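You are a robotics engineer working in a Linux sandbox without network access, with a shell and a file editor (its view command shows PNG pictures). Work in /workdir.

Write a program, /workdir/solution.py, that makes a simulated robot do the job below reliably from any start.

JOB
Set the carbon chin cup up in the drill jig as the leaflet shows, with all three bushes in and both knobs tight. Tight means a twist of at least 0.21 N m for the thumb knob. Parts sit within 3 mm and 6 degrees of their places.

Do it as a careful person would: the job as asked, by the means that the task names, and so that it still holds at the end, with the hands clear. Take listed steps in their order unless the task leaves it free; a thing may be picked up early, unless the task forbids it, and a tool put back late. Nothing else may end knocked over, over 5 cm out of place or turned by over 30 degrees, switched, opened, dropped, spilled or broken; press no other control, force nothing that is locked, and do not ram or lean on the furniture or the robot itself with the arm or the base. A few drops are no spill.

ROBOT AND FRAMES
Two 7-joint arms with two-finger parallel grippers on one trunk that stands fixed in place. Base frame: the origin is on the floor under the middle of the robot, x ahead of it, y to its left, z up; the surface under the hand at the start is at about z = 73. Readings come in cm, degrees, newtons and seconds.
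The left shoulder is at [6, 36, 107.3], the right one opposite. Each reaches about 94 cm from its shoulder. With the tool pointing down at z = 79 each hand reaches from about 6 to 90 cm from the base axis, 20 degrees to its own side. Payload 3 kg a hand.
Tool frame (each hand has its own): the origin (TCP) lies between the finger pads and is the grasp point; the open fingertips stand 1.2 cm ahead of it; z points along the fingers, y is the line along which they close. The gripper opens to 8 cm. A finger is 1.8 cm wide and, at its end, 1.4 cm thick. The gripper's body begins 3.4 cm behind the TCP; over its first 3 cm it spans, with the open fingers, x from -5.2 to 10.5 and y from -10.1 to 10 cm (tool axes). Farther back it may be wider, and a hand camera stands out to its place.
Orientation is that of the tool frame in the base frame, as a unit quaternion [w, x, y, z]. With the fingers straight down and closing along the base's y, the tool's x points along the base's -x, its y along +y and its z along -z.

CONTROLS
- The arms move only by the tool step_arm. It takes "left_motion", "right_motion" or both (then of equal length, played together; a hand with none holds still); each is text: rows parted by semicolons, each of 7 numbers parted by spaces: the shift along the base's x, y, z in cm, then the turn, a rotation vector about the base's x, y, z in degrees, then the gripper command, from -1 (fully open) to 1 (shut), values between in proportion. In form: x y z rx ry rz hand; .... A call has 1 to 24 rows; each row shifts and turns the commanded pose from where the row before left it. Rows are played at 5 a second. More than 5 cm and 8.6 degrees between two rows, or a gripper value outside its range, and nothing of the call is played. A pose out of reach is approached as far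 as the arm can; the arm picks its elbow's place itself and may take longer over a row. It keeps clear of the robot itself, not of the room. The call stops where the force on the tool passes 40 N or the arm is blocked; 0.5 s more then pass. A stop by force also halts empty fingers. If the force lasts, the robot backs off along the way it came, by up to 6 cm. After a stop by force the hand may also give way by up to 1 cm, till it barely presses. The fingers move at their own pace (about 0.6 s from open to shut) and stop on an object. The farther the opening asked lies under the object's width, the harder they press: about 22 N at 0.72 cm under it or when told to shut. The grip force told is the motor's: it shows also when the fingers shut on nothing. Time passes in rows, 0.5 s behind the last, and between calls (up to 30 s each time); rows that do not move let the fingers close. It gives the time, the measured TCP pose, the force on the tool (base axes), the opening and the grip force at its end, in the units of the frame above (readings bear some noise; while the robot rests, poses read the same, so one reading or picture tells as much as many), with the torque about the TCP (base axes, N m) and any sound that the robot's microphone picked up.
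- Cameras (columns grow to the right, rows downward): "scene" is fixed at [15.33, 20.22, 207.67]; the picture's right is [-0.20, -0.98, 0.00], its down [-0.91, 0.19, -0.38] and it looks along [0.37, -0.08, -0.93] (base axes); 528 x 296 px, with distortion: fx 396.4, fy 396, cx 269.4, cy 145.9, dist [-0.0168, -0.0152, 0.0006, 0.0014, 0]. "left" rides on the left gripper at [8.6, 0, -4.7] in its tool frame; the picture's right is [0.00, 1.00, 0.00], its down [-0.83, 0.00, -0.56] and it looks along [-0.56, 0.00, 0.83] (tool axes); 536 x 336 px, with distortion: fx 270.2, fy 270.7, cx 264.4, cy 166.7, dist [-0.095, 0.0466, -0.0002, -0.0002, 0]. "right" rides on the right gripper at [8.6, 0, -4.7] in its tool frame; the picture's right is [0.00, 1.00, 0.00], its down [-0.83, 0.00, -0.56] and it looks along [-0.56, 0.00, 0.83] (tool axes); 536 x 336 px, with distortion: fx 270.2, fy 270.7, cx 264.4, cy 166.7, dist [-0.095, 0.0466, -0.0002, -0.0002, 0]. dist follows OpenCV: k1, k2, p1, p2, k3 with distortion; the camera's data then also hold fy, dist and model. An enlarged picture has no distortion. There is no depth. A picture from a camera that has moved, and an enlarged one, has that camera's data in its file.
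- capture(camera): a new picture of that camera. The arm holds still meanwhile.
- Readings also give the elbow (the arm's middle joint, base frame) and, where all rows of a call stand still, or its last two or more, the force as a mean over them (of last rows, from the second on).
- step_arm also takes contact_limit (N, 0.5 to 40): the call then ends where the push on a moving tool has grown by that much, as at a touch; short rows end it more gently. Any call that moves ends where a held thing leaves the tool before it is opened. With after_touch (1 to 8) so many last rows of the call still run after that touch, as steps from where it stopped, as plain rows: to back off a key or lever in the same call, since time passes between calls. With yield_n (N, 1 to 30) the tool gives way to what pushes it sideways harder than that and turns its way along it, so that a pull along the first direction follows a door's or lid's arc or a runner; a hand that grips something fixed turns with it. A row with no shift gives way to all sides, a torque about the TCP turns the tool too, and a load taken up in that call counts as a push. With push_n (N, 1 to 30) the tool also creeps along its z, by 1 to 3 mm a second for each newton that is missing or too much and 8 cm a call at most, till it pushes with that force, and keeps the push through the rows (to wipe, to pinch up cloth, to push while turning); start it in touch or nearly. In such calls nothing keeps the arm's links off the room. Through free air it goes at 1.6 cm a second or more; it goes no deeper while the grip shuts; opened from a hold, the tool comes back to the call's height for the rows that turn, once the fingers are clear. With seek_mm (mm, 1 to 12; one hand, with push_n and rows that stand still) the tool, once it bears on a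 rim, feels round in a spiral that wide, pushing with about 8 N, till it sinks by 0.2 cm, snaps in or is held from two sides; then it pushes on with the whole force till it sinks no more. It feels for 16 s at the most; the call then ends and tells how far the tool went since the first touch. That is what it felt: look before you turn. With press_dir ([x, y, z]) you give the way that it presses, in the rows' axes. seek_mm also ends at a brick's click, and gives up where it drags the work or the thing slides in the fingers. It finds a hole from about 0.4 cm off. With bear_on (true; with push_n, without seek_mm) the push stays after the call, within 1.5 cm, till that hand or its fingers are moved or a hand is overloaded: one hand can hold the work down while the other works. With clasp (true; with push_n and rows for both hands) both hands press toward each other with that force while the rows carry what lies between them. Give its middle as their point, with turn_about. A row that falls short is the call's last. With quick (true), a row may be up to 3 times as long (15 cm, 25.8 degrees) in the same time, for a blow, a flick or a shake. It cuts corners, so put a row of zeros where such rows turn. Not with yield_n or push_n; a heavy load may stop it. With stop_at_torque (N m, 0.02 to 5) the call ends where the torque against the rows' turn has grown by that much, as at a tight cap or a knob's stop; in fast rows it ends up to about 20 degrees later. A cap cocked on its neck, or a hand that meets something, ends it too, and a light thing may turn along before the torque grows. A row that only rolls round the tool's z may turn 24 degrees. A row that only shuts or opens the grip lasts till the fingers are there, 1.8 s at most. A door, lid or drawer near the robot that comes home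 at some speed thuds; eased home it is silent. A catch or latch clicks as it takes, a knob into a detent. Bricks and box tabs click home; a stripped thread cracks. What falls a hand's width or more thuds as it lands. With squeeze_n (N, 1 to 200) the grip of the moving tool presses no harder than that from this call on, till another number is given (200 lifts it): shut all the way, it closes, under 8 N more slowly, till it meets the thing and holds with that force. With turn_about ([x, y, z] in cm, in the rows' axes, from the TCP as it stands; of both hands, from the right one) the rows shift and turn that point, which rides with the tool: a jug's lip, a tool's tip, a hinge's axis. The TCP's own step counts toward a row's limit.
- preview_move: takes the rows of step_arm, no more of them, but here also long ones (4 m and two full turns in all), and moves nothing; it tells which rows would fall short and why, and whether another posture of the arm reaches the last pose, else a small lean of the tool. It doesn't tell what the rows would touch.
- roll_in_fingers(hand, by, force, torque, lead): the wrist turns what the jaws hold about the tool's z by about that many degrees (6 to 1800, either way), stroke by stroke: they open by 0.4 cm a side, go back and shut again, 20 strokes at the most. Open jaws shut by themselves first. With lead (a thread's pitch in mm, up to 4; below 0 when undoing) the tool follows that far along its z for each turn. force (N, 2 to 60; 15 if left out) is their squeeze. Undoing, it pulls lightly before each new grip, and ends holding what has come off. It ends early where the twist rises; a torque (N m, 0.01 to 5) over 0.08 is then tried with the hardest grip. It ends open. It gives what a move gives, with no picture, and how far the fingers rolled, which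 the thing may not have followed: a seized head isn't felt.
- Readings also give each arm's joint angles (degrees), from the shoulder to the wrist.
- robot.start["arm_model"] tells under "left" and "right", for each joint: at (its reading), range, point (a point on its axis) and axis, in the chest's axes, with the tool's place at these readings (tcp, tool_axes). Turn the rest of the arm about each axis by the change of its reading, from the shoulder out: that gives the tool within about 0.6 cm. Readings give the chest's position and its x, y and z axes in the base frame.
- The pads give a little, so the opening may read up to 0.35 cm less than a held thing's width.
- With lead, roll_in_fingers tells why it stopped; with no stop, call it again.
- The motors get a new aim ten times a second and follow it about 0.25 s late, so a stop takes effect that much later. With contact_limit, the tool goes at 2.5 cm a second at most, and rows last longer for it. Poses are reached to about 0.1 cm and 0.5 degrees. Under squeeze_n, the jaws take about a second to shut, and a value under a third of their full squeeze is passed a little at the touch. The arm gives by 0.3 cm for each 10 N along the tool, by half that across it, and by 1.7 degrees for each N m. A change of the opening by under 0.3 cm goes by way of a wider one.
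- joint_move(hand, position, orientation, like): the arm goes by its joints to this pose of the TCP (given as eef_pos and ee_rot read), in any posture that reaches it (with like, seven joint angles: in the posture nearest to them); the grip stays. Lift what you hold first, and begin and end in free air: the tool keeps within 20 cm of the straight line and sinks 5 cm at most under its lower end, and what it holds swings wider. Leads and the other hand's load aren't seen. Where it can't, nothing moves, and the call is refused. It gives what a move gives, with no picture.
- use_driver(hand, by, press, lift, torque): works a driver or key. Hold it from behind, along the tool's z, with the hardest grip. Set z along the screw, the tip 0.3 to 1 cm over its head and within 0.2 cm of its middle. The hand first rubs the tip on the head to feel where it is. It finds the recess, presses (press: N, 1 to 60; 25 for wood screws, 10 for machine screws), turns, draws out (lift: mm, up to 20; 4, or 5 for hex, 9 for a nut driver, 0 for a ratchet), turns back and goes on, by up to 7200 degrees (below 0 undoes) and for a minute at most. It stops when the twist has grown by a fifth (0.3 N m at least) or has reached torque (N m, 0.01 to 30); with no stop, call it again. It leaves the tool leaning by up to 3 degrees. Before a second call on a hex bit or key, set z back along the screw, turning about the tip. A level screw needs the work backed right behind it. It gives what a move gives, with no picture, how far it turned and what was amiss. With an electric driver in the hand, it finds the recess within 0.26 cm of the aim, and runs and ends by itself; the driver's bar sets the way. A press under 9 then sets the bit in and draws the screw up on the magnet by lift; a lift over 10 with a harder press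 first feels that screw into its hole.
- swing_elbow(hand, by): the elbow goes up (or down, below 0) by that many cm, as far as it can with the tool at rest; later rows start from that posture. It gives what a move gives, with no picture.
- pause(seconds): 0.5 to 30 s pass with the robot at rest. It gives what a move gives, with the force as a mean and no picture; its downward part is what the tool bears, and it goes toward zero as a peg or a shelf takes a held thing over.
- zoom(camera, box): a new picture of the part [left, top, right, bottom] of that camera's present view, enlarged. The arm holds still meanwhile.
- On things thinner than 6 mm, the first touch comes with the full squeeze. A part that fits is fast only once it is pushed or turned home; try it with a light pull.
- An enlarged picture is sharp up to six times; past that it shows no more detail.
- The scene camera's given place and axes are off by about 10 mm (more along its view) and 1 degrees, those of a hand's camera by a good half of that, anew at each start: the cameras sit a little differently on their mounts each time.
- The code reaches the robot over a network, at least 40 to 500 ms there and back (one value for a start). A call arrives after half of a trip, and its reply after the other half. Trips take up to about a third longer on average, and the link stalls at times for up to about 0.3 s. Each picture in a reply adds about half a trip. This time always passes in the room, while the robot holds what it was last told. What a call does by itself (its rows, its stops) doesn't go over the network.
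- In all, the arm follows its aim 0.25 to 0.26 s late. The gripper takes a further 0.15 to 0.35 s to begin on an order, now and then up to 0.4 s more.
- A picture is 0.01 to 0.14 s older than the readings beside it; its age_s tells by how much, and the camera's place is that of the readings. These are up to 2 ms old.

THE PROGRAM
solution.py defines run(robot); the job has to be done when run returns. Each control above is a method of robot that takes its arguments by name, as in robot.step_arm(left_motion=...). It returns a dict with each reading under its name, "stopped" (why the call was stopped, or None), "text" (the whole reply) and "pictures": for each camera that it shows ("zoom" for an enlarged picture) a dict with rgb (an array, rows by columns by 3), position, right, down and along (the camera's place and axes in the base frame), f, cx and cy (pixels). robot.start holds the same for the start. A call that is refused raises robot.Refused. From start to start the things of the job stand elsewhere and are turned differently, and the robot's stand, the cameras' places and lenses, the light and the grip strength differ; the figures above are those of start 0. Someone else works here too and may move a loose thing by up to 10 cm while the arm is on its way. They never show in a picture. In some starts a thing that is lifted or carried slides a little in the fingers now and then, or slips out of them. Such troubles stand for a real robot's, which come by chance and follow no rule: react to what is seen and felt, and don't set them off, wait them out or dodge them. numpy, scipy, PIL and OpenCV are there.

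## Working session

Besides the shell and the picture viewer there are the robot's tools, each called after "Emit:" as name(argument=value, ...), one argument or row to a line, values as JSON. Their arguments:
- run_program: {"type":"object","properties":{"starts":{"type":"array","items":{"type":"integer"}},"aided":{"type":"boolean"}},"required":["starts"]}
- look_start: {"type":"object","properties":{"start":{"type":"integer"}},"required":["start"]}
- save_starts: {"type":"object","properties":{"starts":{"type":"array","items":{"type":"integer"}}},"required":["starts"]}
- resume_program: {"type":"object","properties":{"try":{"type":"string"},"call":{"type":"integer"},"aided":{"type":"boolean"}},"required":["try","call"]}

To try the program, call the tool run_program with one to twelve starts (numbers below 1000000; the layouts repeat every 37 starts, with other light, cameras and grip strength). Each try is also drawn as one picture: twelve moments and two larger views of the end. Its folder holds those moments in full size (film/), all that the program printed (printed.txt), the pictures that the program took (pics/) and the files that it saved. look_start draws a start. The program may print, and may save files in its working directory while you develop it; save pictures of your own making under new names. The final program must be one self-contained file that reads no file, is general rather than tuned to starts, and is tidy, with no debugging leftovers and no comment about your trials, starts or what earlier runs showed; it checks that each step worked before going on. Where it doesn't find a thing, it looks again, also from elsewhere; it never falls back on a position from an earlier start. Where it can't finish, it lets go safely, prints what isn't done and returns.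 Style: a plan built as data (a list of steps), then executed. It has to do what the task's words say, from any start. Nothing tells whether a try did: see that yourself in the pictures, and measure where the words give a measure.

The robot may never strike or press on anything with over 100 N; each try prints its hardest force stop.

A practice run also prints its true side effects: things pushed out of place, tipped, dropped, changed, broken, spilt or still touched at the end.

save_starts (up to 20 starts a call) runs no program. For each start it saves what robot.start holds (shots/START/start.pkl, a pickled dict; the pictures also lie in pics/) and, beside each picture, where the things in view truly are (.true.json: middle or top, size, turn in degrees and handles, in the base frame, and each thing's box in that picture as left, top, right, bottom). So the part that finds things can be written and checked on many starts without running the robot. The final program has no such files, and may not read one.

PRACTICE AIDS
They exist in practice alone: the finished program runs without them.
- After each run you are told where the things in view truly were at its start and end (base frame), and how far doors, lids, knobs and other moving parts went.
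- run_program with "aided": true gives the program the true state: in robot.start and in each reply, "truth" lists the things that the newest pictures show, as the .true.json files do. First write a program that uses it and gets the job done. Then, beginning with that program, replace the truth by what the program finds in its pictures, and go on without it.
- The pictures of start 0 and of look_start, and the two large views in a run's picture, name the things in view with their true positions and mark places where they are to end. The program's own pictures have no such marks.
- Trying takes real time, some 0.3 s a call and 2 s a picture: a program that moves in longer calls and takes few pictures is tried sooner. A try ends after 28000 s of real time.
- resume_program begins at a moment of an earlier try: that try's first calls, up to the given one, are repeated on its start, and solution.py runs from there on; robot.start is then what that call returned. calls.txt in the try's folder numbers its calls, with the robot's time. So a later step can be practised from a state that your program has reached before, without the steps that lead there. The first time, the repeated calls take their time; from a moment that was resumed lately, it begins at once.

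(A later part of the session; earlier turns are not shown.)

```bash
cd /workdir; cat src/20_kit.py
```

```text
# ---------------------------------------------------------------------------
# The kit. The jig's frame lies under the middle of its base, on the kit board,
# with x along the base to the robot's left and y toward the robot.
# ---------------------------------------------------------------------------

TABLE_HEIGHT = 73.0
TABLE_TOP, BASE_TOP, SHOULDER_TOP, STUD_TOP = -1.0, 2.1, 7.0, 9.5
PIN_X, POST_X, BUSH_X, WALL_X = 6.4, 9.8, 2.7, 60.0


def lathe(*profile, x=0.0):
    return Solid(*[circle(radius, z, x) for radius, z in profile])


def plate(half_x, half_y, corner, low, high, x=0.0, y=0.0):
    return Solid(*[rectangle(half_x, half_y, corner, z, x, y) for z in (low, high)])


def dome(*profile):
    return Solid(*[oval(half_x, half_y, z) for half_x, half_y, z in profile])


def holes(radius, z, *places):
    return [circle(radius, z, x) for x in places]


def bush(bore):
    return Shape([lathe((0.56, 0), (0.68, 0.1), (0.68, 1.21)),
                  lathe((0.97, 1.21), (1.02, 1.35), (1.02, 2.32), (0.97, 2.42), (0.92, 2.5))],
                 [circle(0.97, 2.42), circle(bore + 0.11, 2.5), circle(0.97, 1.21), circle(bore, 0)], ROUND)


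TABLE = plate(57, 28, 0.1, TABLE_TOP - 1, TABLE_TOP, y=-8.5)
BOARD = plate(38, 16, 0.1, TABLE_TOP, 0, y=-1.5)
RACKS = [plate(1.9, 4.9, 0.3, 0, 1.4, 19, 6.5), plate(8, 2, 0.3, 0, 1.4, -25, 8.5)]
BASE = Shape([plate(12, 5, 0.4, 0, BASE_TOP)]
             + [lathe((0.9, BASE_TOP), (0.9, SHOULDER_TOP), x=x) for x in (-POST_X, POST_X)]
             + [lathe((0.4, SHOULDER_TOP), (0.4, STUD_TOP - 0.1), (0.3, STUD_TOP), x=x) for x in (-POST_X, POST_X)],
             [rectangle(12, 5, 0.4, BASE_TOP)] + holes(0.9, SHOULDER_TOP, -POST_X, POST_X)
             + holes(0.66, BASE_TOP, -PIN_X, PIN_X))
LEAFLET = Shape([Solid(box((-21, 21), (0, -0.3), (0,)), box((-21, 21), (-18.5, -18.8), (26.5,)))])


@dataclass(frozen=True, eq=False)
class Kind:
    """A kind of part.

    colour is high on its last solid, and its cues give it away from above.
    It is gripped across its width at the grip height. seats are the places
    of its underside in the jig, and depth is how far the fit guides it there.
    A threaded part is then screwed down by the length of its thread.
    """
    name: str
    shape: Shape
    colour: object
    cues: tuple
    tries: int
    width: float
    grip_height: float
    seats: tuple
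    depth: float
    thread: float = 0.0


FORM_RIMS = [rectangle(7.8, 2.7, 0.8, 1.6)] + holes(0.64, 1.6, -PIN_X, PIN_X)
TEMPLATE_RIMS = [rectangle(11.4, 1.9, 0.4, 1.2)] + holes(0.74, 1.2, -BUSH_X, 0, BUSH_X) + holes(0.48, 1.2, -POST_X, POST_X)

PIN = Kind(
    "dowel pin",
    Shape([lathe((0.44, 0), (0.6, 0.14), (0.6, 3.46), (0.44, 3.6))],
          holes(0.6, 0.14, 0) + holes(0.6, 3.46, 0) + holes(0.44, 0, 0) + holes(0.44, 3.6, 0), ROUND),
    greyness, (Blob(darkness, 0.6, 1.0), Blob(lightness, 0.4, 3.5), Rims([rectangle(1.8, 0.65, 0.2, 0.6)])),
    tries=45, width=1.2, grip_height=2.9, seats=((PIN_X, 0, 0.7), (-PIN_X, 0, 0.7)), depth=1.4)
FORM = Kind(
    "green form",
    Shape([plate(7.8, 2.7, 0.8, 0, 1.6),
           dome((4.0, 2.25, 1.6), (3.95, 2.23, 3.05), (3.25, 1.83, 3.7), (1.9, 1.1, 4.12), (0.5, 0.3, 4.3))],
          FORM_RIMS),
    yellowness, (Rims(FORM_RIMS),),
    tries=6, width=5.4, grip_height=1.2, seats=((0, 0, BASE_TOP),), depth=2.2)
CUP = Kind(
    "chin cup",
    Shape([dome((4.55, 2.5, 0), (4.46, 2.5, 1.4), (4.15, 2.3, 2.0), (3.75, 1.85, 2.4), (2.45, 1.35, 2.75),
                (0.7, 0.4, 3.0))]),
    greyness, (Rims([oval(4.7, 2.7, 1.0)]),),
    tries=20, width=5.0, grip_height=1.1, seats=((0, 0, BASE_TOP + 1.6),), depth=2.7)
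TEMPLATE = Kind(
    "drill template", Shape([plate(11.4, 1.9, 0.4, 0, 1.2)], TEMPLATE_RIMS), greyness, (Rims(TEMPLATE_RIMS[1:]),),
    tries=6, width=3.8, grip_height=0.7, seats=((0, 0, SHOULDER_TOP),), depth=2.5)
RED_BUSH = Kind(
    "red bush", bush(0.19), redness, (Blob(redness, 0.9, 1.4),),
    tries=12, width=1.95, grip_height=1.9, seats=((BUSH_X, 0, SHOULDER_TOP), (-BUSH_X, 0, SHOULDER_TOP)), depth=1.2)
YELLOW_BUSH = Kind(
    "yellow bush", bush(0.3), yellowness, (Blob(yellowness, 0.9, 1.4),),
    tries=12, width=1.95, grip_height=1.9, seats=((0, 0, SHOULDER_TOP),), depth=1.2)
KNOB = Kind(
    "thumb knob",
    Shape([lathe((0.9, 0), (0.9, 0.81)),
           Solid(circle(1.56, 0.81), circle(1.76, 0.86, sides=10), circle(1.76, 2.02, sides=10), circle(1.52, 2.2))],
          [circle(1.52, 2.2), circle(0.43, 2.2), circle(0.45, 0), circle(0.87, 0)], 10),
    greyness, (Blob(darkness, 1.3, 1.5),),
    tries=15, width=3.2, grip_height=1.55, seats=((POST_X, 0, 8.9), (-POST_X, 0, 8.9)), depth=0.6, thread=0.7)
END_OVER_END = shift(0, 0, PIN.shape.size[2]) @ turn(180 * Y)
KINDS = (FORM, RED_BUSH, YELLOW_BUSH, KNOB, TEMPLATE, CUP, PIN)


# ---------------------------------------------------------------------------
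# The gripper, in its tool frame
# ---------------------------------------------------------------------------

DOWN = np.diag([-1.0, 1.0, -1.0, 1.0])
PICTURE, FOCAL, LENS_TILT = np.array([536, 336]), 265, 34.25
LENS = shift(8.6, 0, -4.7) @ turn(-LENS_TILT * Y) @ turn(90 * Z)
BODY = [((-2.1, 2.1), (-10.1, 10.1), (-10, -3.4)),
        ((-5.3, -2), (-1.7, 1.7), (-8.5, -4.4)),
        ((7.3, 9.4), (-1.8, 1.8), (-8.7, -4.7)),
        ((9.4, 10.6), (-1.8, 1.8), (-8.7, -5.7)),
        ((2, 9), (-1.2, 1.2), (-11, -6.5)),
        ((-4.8, 4.8), (-4.8, 4.8), (-17, -10)),
        ((-7, 7), (-7, 7), (-30, -17))]


def finger_boxes(opening):
    half = opening / 2
    return [((-across, across), sorted((side * half, side * (half + thick))), along)
            for side in (-1, 1)
            for across, thick, along in ((0.92, 1.45, (-0.6, 1.2)), (1.05, 2.0, (-2, -0.6)), (1.05, 2.7, (-3.4, -2)))]


@cache
def gripper_solids(opening):
    return [Solid(box(*sides)) for sides in finger_boxes(opening) + BODY[:2]]
```

```bash
cd /workdir; cat src/50_arms.py
```

```text
# ---------------------------------------------------------------------------
# The arms: reach, clearance and motion
# ---------------------------------------------------------------------------

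# How much higher than its ends a way runs, and how far it bows toward the robot.
DETOURS = [(0, 0), (2, 0), (4, 0), (7, 0), (10, 0), (-5, 0), (-10, 0), (-15, 0),
           (0, 10), (4, 10), (10, 10), (15, 0), (15, 15), (22, 15)]


class Setback(Exception):
    """Something did not work, and the step is to be tried again."""


class Obstacles:
    """What the gripper has to keep clear of."""

    def __init__(self, bench, but=None):
        self.jig = bench.jig
        edge = along_loops([rectangle(*BOARD.size[:2] / 2, 0.1, 0, *BOARD.middle[:2])], 0.4)[0]
        self.cloud = np.vstack([apply(bench.jig, edge)] + [apply(pose, solid.skin) for solid, pose in bench.bodies(but)])

    def room_gap(self, tools, boxes):
        """How far some boxes of the tool frame are from the board, the table and the wall, at each tool pose."""
        corners = np.vstack([box(*sides) for sides in boxes])
        local = invert(self.jig) @ tools
        x, y, z = (local[..., k, :3] @ corners.T + local[..., k, 3:] for k in range(3))
        off_board = (np.abs(x - BOARD.middle[0]) > BOARD.size[0] / 2) | (np.abs(y - BOARD.middle[1]) > BOARD.size[1] / 2)
        return np.minimum(z - TABLE_TOP * off_board, WALL_X - x).min(-1)

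    def clearance(self, tool, boxes, limit=3.0):
        """The least gap, up to a limit, round some boxes of the tool frame."""
        local, gap = (tool[:3, :3].T @ (self.cloud - tool[:3, 3]).T).astype(np.float32), limit
        low, high = boxes[:, :, :1].astype(np.float32), boxes[:, :, 1:].astype(np.float32)
        local = local[:, ((local > low.min(0) - limit) & (local < high.max(0) + limit)).all(0)]
        if local.size:
            beyond = np.maximum(np.maximum(low - local, local - high), 0)
            gap = np.sqrt(np.square(beyond).sum(1).min())
        return min(gap, limit, self.room_gap(tool, boxes))


def gripper_boxes(opening):
    return np.array(finger_boxes(opening) + BODY, float)


def lean_and_yaw(tool):
    """A tool's orientation as a yaw while pointing down, and then a lean."""
    lean = swing(-Z, tool[:3, 2])
    return lean, bearing((turn(-lean) @ tool @ DOWN)[:3, 0])


def tool_at(point, yaw=0.0, lean=np.zeros(3)):
    return shift(point) @ turn(lean) @ turn(yaw * Z) @ DOWN


def aimed(point, distance, yaw, tilt):
    """The tool pose at which its camera looks at a point along a yaw, tilted up from straight down."""
    tool = turn(yaw * Z) @ turn((LENS_TILT - tilt) * Y) @ DOWN
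    return placed(tool, apply(LENS, distance * Z), point)


def raised(pose, height):
    return shift(height * Z) @ pose


def backed_off(tool, distance):
    """The tool pose, drawn upward in the plane between the fingers."""
    return shift(distance * unit(Z - tool[:3, 1] * tool[2, 1])) @ tool


class Hand:
    """One arm with its gripper.

    aim is the pose that it was last told, and load the part that it holds, with its pose in the tool frame.
    """

    def __init__(self, rig, side):
        self.rig, self.side, self.sign = rig, side, 1 if side == "left" else -1
        self.shoulder = np.array([6, 36 * self.sign, 107.3])
        self.aim, self.asked_opening, self.load = self.pose, 8.0, None

    def read(self, name):
        return np.array(self.rig.readings[f"{self.side}_{name}"], float)

    @property
    def pose(self):
        pose = shift(self.read("eef_pos"))
        pose[:3, :3] = Rotation.from_quat(np.roll(self.read("ee_rot"), -1)).as_matrix()
        return pose

    @property
    def opening(self):
        return float(self.read("gripper_width"))

    @property
    def holds(self):
        return self.load is not None and self.opening > self.load.kind.width - 0.6

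    def posture(self, tool):
        """The arm at tool poses, elbow up: the wrist's span from the shoulder, its twist, its bend and its roll."""
        x, y, z, point = (tool[..., :3, k] for k in range(4))
        flange = point - 20.7 * z - self.shoulder
        forearm = unit(unit(flange * (1, 1, 0)) - 0.7 * Z)
        for _ in range(2):
            wrist = flange - 8.8 * unit(forearm - z * dot(forearm, z)[..., None])
            span, side = length(wrist), unit(np.cross(Z, wrist))
            dip = np.arccos(np.clip((span ** 2 + 39.3 ** 2 - 32.7 ** 2) / (2 * 39.3 * span), -1, 1))[..., None] + 0.21
            forearm = np.cos(dip) * unit(wrist) + np.sin(dip) * np.cross(side, unit(wrist))
        roll = self.sign * np.degrees(np.arctan2(-dot(y, forearm), -dot(x, forearm)))
        return span, angle(np.cross(forearm, z), side), angle(forearm, z), (roll + 225) % 360 - 225

    def strain(self, tool):
        """How awkward tool poses are for the arm; infinite where they are out of reach."""
        span, twist, bend, roll = self.posture(tool)
        strain = (np.maximum(span - 64, 0) / 3 + np.maximum(32 - span, 0) / 4 + (twist / 70) ** 2
                  + np.maximum(30 - bend, 0) / 10 + ((roll + 45) / 130) ** 4)
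        return np.where((24 < span) & (span < 70) & (twist < 100) & (bend > 15) & (-190 < roll) & (roll < 100),
                        strain, np.inf)

    def line(self, start, goal, step, degrees=8.0, roll=None):
        """Poses from start to goal. The wrist, at some roll, turns the way round that its range allows."""
        (lean, yaw), (end_lean, end_yaw) = lean_and_yaw(start), lean_and_yaw(goal)
        swept = (end_yaw - yaw + 180) % 360 - 180
        if roll is not None:
            swung = bearing(goal[:3, 3] - self.shoulder) - bearing(start[:3, 3] - self.shoulder)
            swept += 360 * round((self.sign * (self.posture(goal)[3] - roll) + swung - swept) / 360)
        way = goal[:3, 3] - start[:3, 3]
        count = int(max(length(way) / step, (abs(swept) + length(end_lean - lean)) / degrees)) + 1
        return [tool_at(start[:3, 3] + way * t, yaw + swept * t, lean + (end_lean - lean) * t)
                for t in np.arange(1, count + 1) / count]

    def rows(self, poses):
        steps = [np.append(end[:3, 3] - start[:3, 3], turn_of(end @ invert(start)))
                 for start, end in zip([self.aim] + poses, poses)]
        rows = [" ".join(f"{value:.4f}" for value in (*step, 1 - self.asked_opening / 4)) for step in steps]
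        return {f"{self.side}_motion": ";".join(rows[:24])}

    def reaches(self, *goals):
        """Whether the arm can go through these poses, one after the other."""
        poses, roll = [self.aim], self.read("joint angles")[6]
        for goal in goals:
            poses += self.line(poses[-1], goal, 40, 80, roll)
            roll = self.posture(goal)[3]
        return "fall short" not in self.rig.call("preview_move", **self.rows(poses[1:]))["text"]

    def is_at(self, pose, distance, degrees):
        change = change_of(invert(pose) @ self.pose)
        return length(change[:3]) < distance and length(change[3:]) < degrees

    def play(self, poses, **options):
        """Move through the poses, a row each; returns whether a contact or a block ended that."""
        for first in range(0, len(poses), 24):
            reply, aim = self.rig.call("step_arm", **self.rows(poses[first:]), **options), poses[first:][:24][-1]
            followed = self.is_at(aim, 0.5, 3) and not reply["stopped"] and "push_n" not in options
            self.aim = nudged(aim, 0.25 * change_of(invert(aim) @ self.pose)) if followed else self.pose
            if self.load and not self.holds:
                raise Setback(f"the {self.load.kind.name} left the fingers")
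            if reply["stopped"]:
                return True
        return False

    def set_opening(self, opening):
        self.asked_opening = min(opening, 8.0)
        self.play([self.aim])

    def feel_to(self, goal, force, step=0.2):
        """Go slowly to a pose; returns whether a touch ended that."""
        return self.play(self.line(self.aim, goal, step, 2), contact_limit=force)

    def rise(self, height, step):
        self.play(self.line(self.aim, raised(self.aim, height), step))

    def ways(self, goal):
        """Ways to a pose in three legs: to some level, across, and to the pose. Those within reach come first."""
        start, roll, ranked = self.aim, self.read("joint angles")[6], []
        low, top = sorted((start[2, 3], goal[2, 3]))
        reach = self.posture(np.array([start, goal]))[0].max(initial=69)
        for lift, back in DETOURS:
            level = max(top + lift, low, min(top, TABLE_HEIGHT + 15))
            first, last = (raised(pose, level - pose[2, 3]) for pose in (start, goal))
            across = self.line(first, last, (3.0 if self.load else 4.8) / (1 + back / 15), 8.0, roll)
            across = [shift(-back * np.sin(np.pi * (k + 1) / len(across)) * X) @ pose for k, pose in enumerate(across)]
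            beyond = self.posture(np.array([first] + across))[0].max() - reach
            ranked.append((max(round(beyond), 0), [self.line(start, first, 2.5), across, self.line(last, goal, 2.5)]))
        return [legs for _, legs in sorted(ranked, key=lambda pair: pair[0])]

    def travel(self, goal):
        """Go to a pose, on the first way that is well clear."""
        boxes = gripper_boxes(max(self.opening, self.asked_opening))
        if self.load:
            corners = apply(self.load.pose, self.load.kind.shape.corners)
            boxes = np.vstack([boxes, [np.transpose([corners.min(0), corners.max(0)])]])
        obstacles = self.rig.bench and Obstacles(self.rig.bench)
        for legs in self.ways(goal):
            if not obstacles or all(obstacles.clearance(pose, boxes, 2) > 1.4 for pose in legs[0][-1:] + legs[1]):
                break
        else:
            raise Setback(f"no clear way for the {self.side} hand")
        if self.play([pose for leg in legs if len(leg) > 1 or leg is legs[1] for pose in leg + leg[-1:]] + [goal]):
            raise Setback(f"the {self.side} arm was stopped on its way")
        if self.is_at(goal, 3, 10) and not self.is_at(goal, 0.4, 2):
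            self.feel_to(goal, 6, 0.5)
        if not self.is_at(goal, 1, 4):
            raise Setback(f"the {self.side} arm fell short")

    def park(self):
        """Go aside, and unwind the shoulder if it has wound up."""
        home = tool_at([54, self.rig.bench.jig[1, 3] + 44 * self.sign, 100])
        if length(self.pose[:3, 3] - home[:3, 3]) > 2:
            self.travel(home)
        joints = self.read("joint angles")
        if abs(joints[2]) > 35 or abs(joints[4]) > 60:
            like = [joints[0] + joints[2], 0, 0, *joints[3:] * (1, 0, 1, 1)]
            with suppress(Setback):
                self.rig.call("joint_move", hand=self.side, position=list(self.read("eef_pos")),
                              orientation=list(self.read("ee_rot")), like=like)
                self.aim = self.pose

    def photo(self, point=None, radius=0.0):
        """A view of all that the camera sees, or enlarged round a ball."""
        frame = [0, 0, *PICTURE]
        if point is not None:
            local = apply(invert(self.pose @ LENS), point)
            half = np.clip(1.7 * FOCAL * (radius + 1.2) / max(local[2], 1), 45, PICTURE[0] / 2) * PICTURE / PICTURE[0]
            centre = np.clip(PICTURE / 2 + FOCAL * local[:2] / max(local[2], 1), half, PICTURE - half)
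            frame = [*(centre - half), *(centre + half)]
        reply = self.rig.call("zoom", camera=self.side, box=[round(float(edge), 1) for edge in frame])
        blockers = [(solid, hand.pose) for hand in self.rig.hands for solid in gripper_solids(round(hand.opening, 1))]
        return View(reply["pictures"]["zoom"], self.side, self.rig.mounts, blockers)


class Rig:
    """The robot with its latest readings, its cameras' mounts and the bench as last seen."""

    def __init__(self, robot):
        self.robot, self.readings, self.bench = robot, dict(robot.start), None
        self.hands = [Hand(self, "left"), Hand(self, "right")]
        self.mounts = {}

    def call(self, control, **arguments):
        try:
            reply = getattr(self.robot, control)(**arguments)
        except self.robot.Refused as refusal:
            raise Setback(f"{control} was refused: {refusal}") from None
        self.readings.update(reply)
        return reply

    def other(self, hand):
        return self.hands[hand is self.hands[0]]
```

```bash
cd /workdir; cat src/60_planning.py; cat src/80_plan.py
```

```text
# ---------------------------------------------------------------------------
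# Planning grips, and set-downs where one grip will not do
# ---------------------------------------------------------------------------

PLAY, LEAST_GAP = 1.2, 0.14


@dataclass
class Move:
    """One carry: the hand's tool poses at the pick and at the place, and the part's pose there."""
    cost: float
    hand: Hand
    pick: np.ndarray
    place: np.ndarray
    target: np.ndarray


@cache
def grips(kind):
    """The costs of the ways to hold a part, and the tool poses in its frame. The fingers close along its y."""
    body, found = np.array(BODY), []
    for lean in range(-35, 36, 5) if kind.shape.long else range(-180, 180, 5):
        for ahead, cost in ((0.3, 0), (0.55, 0.15), (0.8, 0.5), (1.0, 1.8)):
            for aside in (0, -0.45, 0.45) if not kind.shape.long and abs(lean) > 25 else (0,):
                tool = shift(kind.grip_height * Z) @ turn(lean * Y) @ DOWN @ shift(aside, 0, -ahead)
                local = apply(invert(tool), kind.shape.skin[::2])
                if (np.abs(local[:, None] - body.mean(2)) - np.ptp(body, axis=2) / 2).max(2).min() > 0.4:
                    found.append((cost + 1.5 * abs(aside), tool))
    return [np.array(column) for column in zip(*found)]


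def alike(kind, pose):
    """(cost, pose) for the frames that may stand for a part's pose when it is gripped."""
    shape, spins = kind.shape, kind.shape.spins
    if not shape.long and abs(pose[2, 2]) < 0.94:
        pose, spins = pose @ turn(bearing(-pose[2, :2]) * Z), ROUND
    frames = [(0, pose)]
    if kind is PIN and abs(pose[2, 2]) < 0.5:
        frames.append((0, pose @ END_OVER_END))
    if shape.long and abs(pose[2, 1]) > 0.1:
        levelled = pose @ turn(-np.degrees(np.arcsin(pose[2, 1])) / 2 * X)
        frames.append((0.5, placed(levelled, kind.grip_height * Z, apply(pose, kind.grip_height * Z))))
    return [(cost, frame @ turn(360 * k / spins * Z)) for cost, frame in frames for k in range(spins)]


class Site:
    """A part's pose, with the tool poses that hold it there by grip and frame, and their costs for each hand."""

    def __init__(self, rig, kind, pose, obstacles):
        self.kind, self.pose, self.obstacles, self.boxes = kind, pose, obstacles, gripper_boxes(kind.width + PLAY)
        frame_costs, frames = (np.array(column) for column in zip(*alike(kind, pose)))
        self.tools = frames @ grips(kind)[1][:, None]
        lean = angle(self.tools[..., :3, 2], -Z)
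        usable = (lean < 72) & (np.abs(self.tools[..., 2, 1]) < 0.36)
        usable[usable] = obstacles.room_gap(self.tools[usable], self.boxes) > LEAST_GAP
        self.costs = np.full((len(rig.hands), *lean.shape), np.inf)
        self.costs[:, usable] = [hand.strain(self.tools[usable]) for hand in rig.hands]
        self.costs += frame_costs + lean / 50 + (lean / 40) ** 2
        self.checked = set()

    def check(self, grip, frame):
        """Add the cost of tight room round a tool pose and on the way to it; returns whether it was known."""
        if (grip, frame) in self.checked:
            return True
        gap = 0.8
        for up in (0, 1.5, 3, 6):
            if gap > LEAST_GAP:
                gap = self.obstacles.clearance(backed_off(self.tools[grip, frame], up), self.boxes, gap)
        self.costs[:, grip, frame] += 0.25 / gap - 0.3 if gap > LEAST_GAP else np.inf
        self.checked.add((grip, frame))
        return False


def carries(rig, start, end):
    """Moves from one site to another, the cheapest first and no two with the same hand and frames."""
    extra = [np.zeros((len(rig.hands), 1, site.costs.shape[2])) for site in (start, end)]
    grip_costs = grips(start.kind)[0]
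    totals = grip_costs + start.costs.min(2) + end.costs.min(2)
    for _ in range(2500):
        hand, grip = np.unravel_index(np.argmin(totals), totals.shape)
        if totals[hand, grip] == np.inf:
            return
        first, last = (np.argmin(site.costs[hand, grip] + more[hand, 0]) for site, more in zip((start, end), extra))
        rows = [grip]
        if start.check(grip, first) and end.check(grip, last):
            yield Move(totals[hand, grip], rig.hands[hand], start.tools[grip, first], end.tools[grip, last], end.pose)
            extra[0][hand, 0, first] += 0.7
            extra[1][hand, 0, last] += 0.7
            rows = slice(None)
        totals[:, rows] = grip_costs[rows] + sum((site.costs[:, rows] + more).min(2) for site, more in zip((start, end), extra))


def free_sites(rig, kind, obstacles, stances, most):
    """Sites on the board with room round them, a few cm apart, that are nearest to the farther shoulder."""
    bench, shape, ranked = rig.bench, kind.shape, []
    for x in range(-33, 34, 3):
        for y in range(-14, 13, 2):
            point = apply(bench.jig, np.array([x, y, 0]))
            cloud = obstacles.cloud[length(obstacles.cloud - point) < shape.radius + 6]
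            for stance in stances if bench.floor(point[None])[0] < point[2] + 0.5 else ():
                pose = resting(shape, bench.jig @ stance, point)
                room = length(np.maximum(np.abs(apply(invert(pose), cloud) - shape.middle) - shape.size / 2, 0))
                if room.min(initial=4) > 1.2:
                    ranked.append((max(length(point - hand.shoulder) for hand in rig.hands) / 6 - room.min(initial=4), pose))
    chosen = []
    for _, pose in sorted(ranked, key=lambda pair: pair[0]):
        if len(chosen) < most and all(length(pose[:3, 3] - other[:3, 3]) > 5 for other in chosen):
            chosen.append(pose)
    return [Site(rig, kind, pose, obstacles) for pose in chosen]


def next_moves(rig, part, target):
    """Moves that bring a part to its target, or else to a place on the board from which it gets there more easily."""
    kind, obstacles = part.kind, Obstacles(rig.bench, part)
    start, end = Site(rig, kind, part.pose, obstacles), Site(rig, kind, target, obstacles)

    def routes(site, *onward):
        """A list with the first move of the cheapest route by way of a site, at the cost of all of it."""
        for move in islice(carries(rig, start, site), 1):
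            rest = [after.cost + 1.5 for other in onward for after in islice(carries(rig, site, other), 1)]
            return [replace(move, cost=move.cost + min(rest, default=0))] if rest or not onward else []
        return []

    def cheapest_first(moves):
        return sorted(moves, key=lambda move: move.cost)

    direct = list(islice(carries(rig, start, end), 5))
    yield from [move for move in direct if move.cost < 5]
    upright = free_sites(rig, kind, obstacles, [turn(yaw * Z) for yaw in range(0, 180, 30 if kind.shape.long else 180)], 8)
    yield from cheapest_first([move for move in direct if move.cost >= 5] + [
        move for site in upright for move in routes(site, end)])
    for tilt in () if kind.shape.long else (90, 105, 120):
        lying = [(Site(rig, kind, resting(kind.shape, turn(yaw * Z) @ turn(tilt * Y), site.pose[:3, 3]), obstacles), site)
                 for site in upright[:2] for yaw in range(0, 360, 45)]
        yield from cheapest_first(move for site, foot in lying
                                  for move in (routes(site) if part.pose[2, 2] < -0.7 else routes(site, foot, end)))


def viewpoints(rig, hand, shape, pose, distance, tilts, blockers=(), but=None):
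    """(cost, yaw, tool pose) from which a hand's camera sees a shape, the cheapest first."""
    middle, points = apply(pose, shape.middle), apply(pose, shape.skin[::len(shape.skin) // 20])
    bodies = rig.bench.bodies_near(middle, distance, but) + list(blockers)
    obstacles, boxes, found = Obstacles(rig.bench), gripper_boxes(8), []
    for tilt in tilts:
        for yaw in range(-180, 180, 15):
            tool = aimed(middle, distance, yaw, tilt)
            cost = hand.strain(tool) + abs(tilt - tilts[0]) / 30
            if cost < np.inf and obstacles.clearance(tool, boxes) > 2.5:
                hidden = 1 - np.mean(in_sight(apply(tool, LENS[:3, 3]), points, bodies))
                found.append((cost + 6 * hidden, yaw, tool))
    return sorted(found, key=lambda viewpoint: viewpoint[0])


# ---------------------------------------------------------------------------
# The job
# ---------------------------------------------------------------------------

TRIES = 6


@dataclass(frozen=True)
class Step:
    """An action; most work on a part of some kind, at the first or the second of that kind's seats."""
    name: str
    action: object
    kind: Kind = None
    seat: int = 0

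    def subject(self, rig):
        return (self.kind, rig.bench.seats(self.kind)[self.seat]) if self.kind else ()

    def is_undone(self, rig):
        return self.kind is not None and not rig.bench.occupant(*self.subject(rig))


PLAN = [
    Step("jig found", get_bearings),
    Step("left dowel pin into the base", seat, PIN),
    Step("right dowel pin into the base", seat, PIN, 1),
    Step("form over the pins", seat, FORM),
    Step("chin cup on the form", seat, CUP),
    Step("template on the posts", seat, TEMPLATE),
    Step("left red bush into the template", seat, RED_BUSH),
    Step("yellow bush into the template", seat, YELLOW_BUSH),
    Step("right red bush into the template", seat, RED_BUSH, 1),
    Step("left knob on its stud", seat, KNOB),
    Step("left knob run down", run_down, KNOB),
    Step("left knob tight", tighten, KNOB),
    Step("right knob on its stud", seat, KNOB, 1),
    Step("right knob run down", run_down, KNOB, 1),
    Step("right knob tight", tighten, KNOB, 1),
    Step("whole jig checked", review),
]


def carry_out(rig, plan):
    """Take the steps in order; after a setback, again from the first that is undone. Returns those left."""
    left, setbacks = list(plan), Counter()
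    while left and setbacks[left[0]] < TRIES:
        step = left[0]
        try:
            step.action(rig, *step.subject(rig))
            print(f"done: {left.pop(0).name}")
        except Setback as setback:
            print(f"{step.name}: {setback}")
            setbacks[step] += 1
            with suppress(Setback):
                recover(rig)
            left = [other for other in plan if other in left or other.is_undone(rig)]
    return left


def run(robot):
    rig = Rig(robot)
    left = carry_out(rig, PLAN)
    for hand in rig.hands if rig.bench else ():
        with suppress(Setback):
            hand.park()
    if left:
        print("not done: " + "; ".join(step.name for step in left))
```

```bash
cd /workdir; cat src/70_skills.py
```

```text
# ---------------------------------------------------------------------------
# Looking
# ---------------------------------------------------------------------------

def locate_base(rig):
    for x, y, lean in ((55, 22, 10), (46, 18, 0), (62, 18, 20)):
        for hand in rig.hands:
            hand.travel(tool_at([x, y * hand.sign, 112], lean=lean * Y))
            jig = find_base(hand.photo())
            if jig is not None:
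                return jig
    raise Setback("the jig's base is not to be seen")


def visit(hand, tool, point=None, radius=0.0):
    """A list with the view from a tool pose; empty where the arm does not get there."""
    if hand.strain(tool) == np.inf or Obstacles(hand.rig.bench).clearance(tool, gripper_boxes(8)) < 2:
        return []
    with suppress(Setback):
        if hand.reaches(tool):
            hand.travel(tool)
            return [hand.photo(point, radius)]
    return []


def get_bearings(rig):
    """Find the jig's base, measure on it how the cameras sit, and find the leaflet."""
    rig.mounts.update({hand.side: np.eye(4) for hand in rig.hands})
    rig.bench = bench = Bench(locate_base(rig))
    middle, views = apply(bench.jig, BASE.middle), []
    for hand in rig.hands:
        rig.other(hand).park()
        ahead = bearing(middle - hand.shoulder)
        for aside, tilt in ((-50, 34), (-25, 58), (20, 25), (50, 58), (75, 34)):
            views += visit(hand, aimed(middle, 30, ahead - hand.sign * aside, tilt), middle, 9.5)
    if min(sum(view.camera == hand.side for view in views) for hand in rig.hands) < 3:
        raise Setback("the hands cannot look at the jig's base from enough sides")
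    bench.jig, shares = calibrate(bench.jig, views, rig.mounts)
    if np.median(shares) < 0.6:
        raise Setback("the views of the jig's base do not agree")
    hand = rig.hands[1]
    for distance, tilt, yaw in ((48, 55, 10), (44, 45, 30), (52, 62, 0)):
        views = visit(hand, aimed(apply(bench.jig, np.array([5, -31, 10])), distance, yaw, tilt))
        if views and bench.find_leaflet(views):
            return
    bench.leaflet = [(LEAFLET.solids[0], bench.jig @ shift(x, -20, TABLE_TOP)) for x in (-5, 15)]


def survey(rig, crosswise=False):
    """Look over the whole table and find the loose parts afresh."""
    bench, views = rig.bench, []
    for hand in sorted(rig.hands, key=lambda hand: abs(hand.pose[1, 3])):
        rig.other(hand).park()
        for along in (2, 15, 28, 41, 54):
            if crosswise:
                tool = tool_at(apply(bench.jig, np.array([hand.sign * (along - 5), 13, 27])))
            else:
                tool = tool_at(apply(bench.jig, np.array([hand.sign * (along - 8.6), 0, 23])), -90 * hand.sign)
            views += visit(hand, tool)
    bench.parts = [part for part in bench.parts if part.seated]
    for kind in KINDS:
        bench.find(kind, views)


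def look_at(rig, shape, pose, distance, hands, radius, but=None, count=2):
    """Views of a shape from different sides, by the first of the hands that gets enough of them."""
    middle, views = apply(pose, shape.middle), []
    for hand in hands:
        rig.other(hand).park()
        taken = []
        for _, yaw, tool in viewpoints(rig, hand, shape, pose, distance, (36, 48, 24), but=but):
            if len(views) < count and all(50 < abs(yaw - other) % 360 < 310 for other in taken):
                view = visit(hand, tool, middle if radius else None, radius)
                views, taken = views + view, taken + [yaw] * len(view)
        if len(views) >= count:
            break
    return views


def nearest_hands(rig, point):
    return sorted(rig.hands, key=lambda hand: length(hand.shoulder - point))


def look_around(rig, point):
    """Look round a place for the parts that have gone missing."""
    bench = rig.bench
    point = np.append(point[:2], bench.jig[2, 3])
    views = look_at(rig, CUP.shape, shift(point), 33, nearest_hands(rig, point), 0, count=3)
    for kind in KINDS:
        bench.find(kind, views)


def inspect(rig, part, hands):
    """Measure a loose part from near by; returns it as it is now, with the views."""
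    bench, kind = rig.bench, part.kind
    bench.parts.remove(part)
    views = look_at(rig, kind.shape, part.pose, 18 + kind.shape.radius, hands, kind.shape.radius)
    found = bench.search(kind, bench.seeds_under(part.middle), views, [part.pose])
    if not found or found[0].score < SURE:
        bench.false_alarms.append(part.middle)
        look_around(rig, part.middle)
        raise Setback(f"the {kind.name} is not where it was seen")
    bench.parts.append(found[0])
    return found[0], views


def station_watcher(rig, hand, kind, pose):
    """Bring the other hand's camera to where it sees a part that this hand holds; returns the hands that see it."""
    watcher, middle = rig.other(hand), apply(pose, kind.shape.middle)
    blockers = [(solid, hand.pose) for solid in gripper_solids(round(hand.opening, 1))]
    tools = [tool for _, _, tool in viewpoints(rig, watcher, kind.shape, pose, 35, (66, 54), blockers)
             if (tool[1, 3] - middle[1]) * watcher.sign > 14]
    for tool in tools[:4]:
        if watcher.reaches(tool):
            watcher.travel(tool)
            return [hand, watcher]
    return [hand]


def measure_load(rig, hand, lookers):
    """Measure how the part sits in the fingers; returns it where it is now."""
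    kind, shape = hand.load.kind, hand.load.kind.shape
    views = [looker.photo(apply(hand.pose, hand.load.middle), shape.radius) for looker in lookers]
    tool, others = hand.pose, rig.bench.bodies_near(hand.pose[:3, 3], 20)
    slid = [tool @ turn(tilt * Y) @ hand.load.pose for tilt in range(-30, 31, 3 if shape.long else 6)]
    swept = best_sweeps(shape, slid, views, lattice(tool[:3, 0], tool[:3, 2], 2.2, 0.2), 0.2, others)
    fits = [fit(shape, pose, views, 0.35, others, trust=(0.5, 0.1, 0.5, 0.7, 6, 2 if shape.long else 12))
            for pose in (tool @ hand.load.pose, swept[0][1], swept[1][1])]
    pose, score = max(fits, key=lambda pair: pair[1] + 0.02 * (pair is fits[0]))
    if score > SURE:
        hand.load = Part(kind, invert(tool) @ pose, score)
    return Part(kind, tool @ hand.load.pose, score)


# ---------------------------------------------------------------------------
# Handling
# ---------------------------------------------------------------------------

TOUCH = 5


def pick_up(rig, part, views, move):
    """Check a part once more from right over it, grip it and lift it."""
    bench, kind, hand = rig.bench, part.kind, move.hand
    hand.travel(backed_off(move.pick, 6))
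    last = hand.photo(part.middle, kind.shape.radius)
    now = bench.judge(kind, part.pose, views + [last], part)
    others = bench.bodies_near(part.middle, 20, part)
    if now.score < SURE or share([Match(kind.shape, now.pose, last, 0.25, others)]) < LIKELY:
        raise Setback(f"the {kind.name} has moved")
    tool = shift(now.middle - part.middle) @ move.pick
    part.pose = now.pose
    hand.set_opening(kind.width + PLAY)
    touched = hand.feel_to(backed_off(tool, 1), 5, 0.4) or hand.feel_to(tool, 4)
    if touched and not hand.is_at(tool, 0.3, 3):
        raise Setback(f"the fingers met something on their way to the {kind.name}")
    hand.set_opening(0)
    if abs(hand.opening - kind.width) > 0.5:
        raise Setback(f"the fingers missed the {kind.name}")
    bench.parts.remove(part)
    frames = [frame for _, frame in alike(kind, part.pose) if abs(frame[:3, 2] @ move.pick[:3, 1]) < 0.2]
    wanted = invert(move.place) @ move.target
    in_tool = min((invert(hand.pose) @ frame for frame in frames),
                  key=lambda pose: angle(pose[:3, 1], Y) + angle(pose[:3, 2], wanted[:3, 2]))
    in_tool = placed(turn(swing(in_tool[:3, 1], Y)) @ in_tool, kind.grip_height * Z,
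                     apply(in_tool, kind.grip_height * Z) * (1, 0, 1))
    hand.load = Part(kind, in_tool, part.score)
    hand.rise(3, 1)


def placing_pose(hand, move):
    """The tool pose nearest to the planned one that brings the load, as it sits now, to the move's target."""
    shape, pose = hand.load.kind.shape, move.place @ hand.load.pose
    change = turn(swing(pose[:3, 2], move.target[:3, 2]))
    if shape.long:
        along = (change @ pose)[:3, 0]
        change = turn(swing(along, move.target[:3, 0] * np.sign(along @ move.target[:3, 0]))) @ change
    return placed(change @ move.place, hand.load.middle, apply(move.target, shape.middle))


def let_go(hand):
    """Open the fingers a little and draw them away upward."""
    hand.load = None
    hand.set_opening(max(hand.opening + 0.8 * PLAY, hand.asked_opening))
    hand.play([backed_off(hand.aim, up) for up in (0.4, 0.8, 1.3, 1.8, 2.5, 3.5, 5, 6.5)])
    hand.set_opening(8)


def lower_load(rig, move, depth):
    """Lower the load onto its target, through the depth of its fit; it is felt into a mouth that it has missed."""
    hand, tool = move.hand, placing_pose(move.hand, move)
    if Obstacles(rig.bench).clearance(raised(tool, 0.2 + depth / 2), gripper_boxes(hand.opening)) <= 0:
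        raise Setback(f"the {hand.load.kind.name} sits too far askew in the fingers")
    if hand.feel_to(raised(tool, depth + 0.5), TOUCH, 0.4):
        return
    if hand.feel_to(raised(tool, -0.15), TOUCH, 0.15) and depth and hand.pose[2, 3] > tool[2, 3] + max(0.35, depth / 3):
        hand.play([hand.aim] * 2, push_n=8, seek_mm=3, press_dir=[0, 0, -1])


def put_down(rig, move, depth=0.0):
    """Carry the load over its target, lower it, and let go; returns it as it lies."""
    bench, hand, kind = rig.bench, move.hand, move.hand.load.kind
    hand.travel(raised(move.place, depth + 3))
    lookers = station_watcher(rig, hand, kind, hand.pose @ hand.load.pose)
    for _ in range(4):
        measure_load(rig, hand, lookers)
        lower_load(rig, move, depth)
        offset = measure_load(rig, hand, lookers).middle - apply(move.target, kind.shape.middle)
        if length(offset[:2]) < (0.35 if depth else 1) and offset[2] < max(0.35, depth / 3):
            break
        hand.rise(depth + 2, 0.5)
    else:
        raise Setback(f"the {kind.name} does not go in")
    pose = hand.pose @ hand.load.pose
    let_go(hand)
    views = [looker.photo(apply(pose, kind.shape.middle), kind.shape.radius) for looker in lookers]
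    part = max((bench.judge(kind, start, views) for start in (pose, move.target)), key=lambda part: part.score)
    bench.parts.append(part)
    return part


def recover(rig):
    """After a setback: set down what a hand still holds, free the hands, and look for what has got lost."""
    for hand in rig.hands:
        with suppress(Setback):
            if hand.holds:
                set_aside(rig, hand)
        with suppress(Setback):
            if hand.holds:
                hand.feel_to(raised(hand.aim, TABLE_HEIGHT - hand.aim[2, 3]), TOUCH, 0.4)
        lost, place = hand.load, hand.pose[:3, 3]
        if hand.asked_opening < 8:
            let_go(hand)
        if lost:
            look_around(rig, place)


def set_aside(rig, hand):
    """Set the load down on a free place of the board, turned as it hangs."""
    kind, obstacles = hand.load.kind, Obstacles(rig.bench)
    rig.other(hand).park()
    pose = hand.pose @ hand.load.pose
    axis = Z if pose[2, 2] > 0.7 or kind.shape.long else unit(pose[:3, 2] * (1, 1, 0))
    stance = invert(rig.bench.jig) @ turn(swing(pose[:3, 2], axis)) @ pose
    for site in free_sites(rig, kind, obstacles, [turn(yaw * Z) @ stance for yaw in (0, 45, -45, 90)], 12):
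        tool = site.pose @ invert(hand.load.pose)
        if hand.strain(tool) < np.inf and obstacles.clearance(tool, site.boxes) > 0.1:
            put_down(rig, Move(0, hand, hand.pose, tool, site.pose))
            return


def loose_part(rig, kind, target):
    """The loose part of a kind that is to go to a target; it is looked for if none is known."""
    for crosswise in (False, True):
        if not rig.bench.loose(kind):
            survey(rig, crosswise)
    if not rig.bench.loose(kind):
        raise Setback(f"no loose {kind.name} is to be seen")
    return min(rig.bench.loose(kind), key=lambda part: part.miss(target)[0] + 100 * (
        part.score < SURE and part.miss(target)[0] > kind.shape.radius + 1))


def sits(part, target):
    """Note and return whether a part sits at its target, or farther down its thread."""
    distance, degrees = part.miss(raised(target, np.clip(part.pose[2, 3] - target[2, 3], -part.kind.thread, 0)))
    part.seated = part.score > SURE and distance < 0.28 and degrees < 5
    return part.seated


def seat(rig, kind, target):
    """Bring a part into its place in the jig, by way of the board if it has to be turned over or handed on."""
    for _ in range(5):
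        part = loose_part(rig, kind, target)
        first = next(next_moves(rig, part, target), None)
        hands = [first.hand, rig.other(first.hand)] if first else nearest_hands(rig, part.middle)
        part, views = inspect(rig, part, hands)
        if sits(part, target):
            return
        for move in next_moves(rig, part, target):
            rig.other(move.hand).park()
            if move.hand.reaches(backed_off(move.pick, 6), move.pick, raised(move.pick, 10),
                                 raised(move.place, 8), move.place):
                break
        else:
            raise Setback(f"there is no way to grip the {kind.name}")
        pick_up(rig, part, views, move)
        if sits(put_down(rig, move, kind.depth if move.target is target else 0), target):
            return
    raise Setback(f"the {kind.name} does not sit in its place")


def confirm(rig, kind, target):
    """Measure a seated part afresh, from near by; returns it."""
    part, _ = inspect(rig, rig.bench.occupant(kind, target), nearest_hands(rig, target[:3, 3]))
    if not sits(part, target):
        raise Setback(f"the {kind.name} does not sit in its place any more")
    return part


def review(rig):
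    """Look over the jig from three sides, and check that the parts on its top still sit."""
    bench = rig.bench
    template, = bench.seats(TEMPLATE)
    views = look_at(rig, TEMPLATE.shape, template, 26, nearest_hands(rig, template[:3, 3]), 9, count=3,
                    but=bench.occupant(TEMPLATE, template))
    for kind in (TEMPLATE, RED_BUSH, YELLOW_BUSH, KNOB):
        for target in bench.seats(kind):
            part = bench.occupant(kind, target)
            if not sits(bench.judge(kind, part.pose, views, part), target):
                confirm(rig, kind, target)


# ---------------------------------------------------------------------------
# The knobs. The pitch is in mm, twists are in N m.
# ---------------------------------------------------------------------------

PITCH, TIGHT, FIRM = 1.25, 0.25, 0.33


def straddle(rig, knob):
    """Bring open fingers down round a knob on its stud, with room to turn the wrist; returns the hand."""
    grip = apply(knob.pose, (KNOB.grip_height + 0.55) * Z)
    tools = [tool_at(grip, bearing(knob.pose[:3, 0]) + 36 * k) for k in range(10)]
    hand, tool = min(((hand, tool) for hand in rig.hands for tool in tools),
                     key=lambda pair: pair[0].strain(pair[1]) + abs(pair[0].posture(pair[1])[3] + 45) / 90)
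    rig.other(hand).park()
    hand.travel(raised(tool, 4))
    hand.set_opening(KNOB.width + PLAY)
    if hand.feel_to(tool, TOUCH, 0.3):
        raise Setback("the fingers met something on their way to the knob")
    return hand


def run_down(rig, kind, target):
    """Spin a knob down its stud until it bears on the template."""
    knob, home = rig.bench.occupant(kind, target), target[2, 3] - kind.thread
    hand, degrees = straddle(rig, knob), 3600 * (knob.pose[2, 3] - home) / PITCH + 800
    while degrees > 30:
        reply = rig.call("roll_in_fingers", hand=hand.side, by=min(degrees, 1800), lead=PITCH, torque=TIGHT)
        hand.aim = hand.pose
        degrees = 0 if reply["stopped"] else degrees - max(reply["fingers rolled"], 100)
    let_go(hand)
    if confirm(rig, kind, target).pose[2, 3] > home + 0.2:
        raise Setback("the knob is not down on the template")


def tighten(rig, kind, target):
    """Turn a knob on with the full grip, a little at a time, until the wrist feels a firm twist."""
    hand, twists = straddle(rig, rig.bench.occupant(kind, target)), []
    slack, most = hand.read("moment")[2], 0.0
    hand.set_opening(0)
    if abs(hand.opening - kind.width) > 0.5:
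        raise Setback("the fingers missed the knob")
    while most < FIRM and len(twists) < 50:
        hand.play([hand.aim @ turn(Z)])
        twists.append(hand.read("moment")[2] - slack)
        most = max(most, sum(twists[-6:]) / 6)
    let_go(hand)
    if most < TIGHT:
        raise Setback(f"the knob took a twist of only {most:.2f} N m")
    print(f"the knob took a twist of {most:.2f} N m")
```

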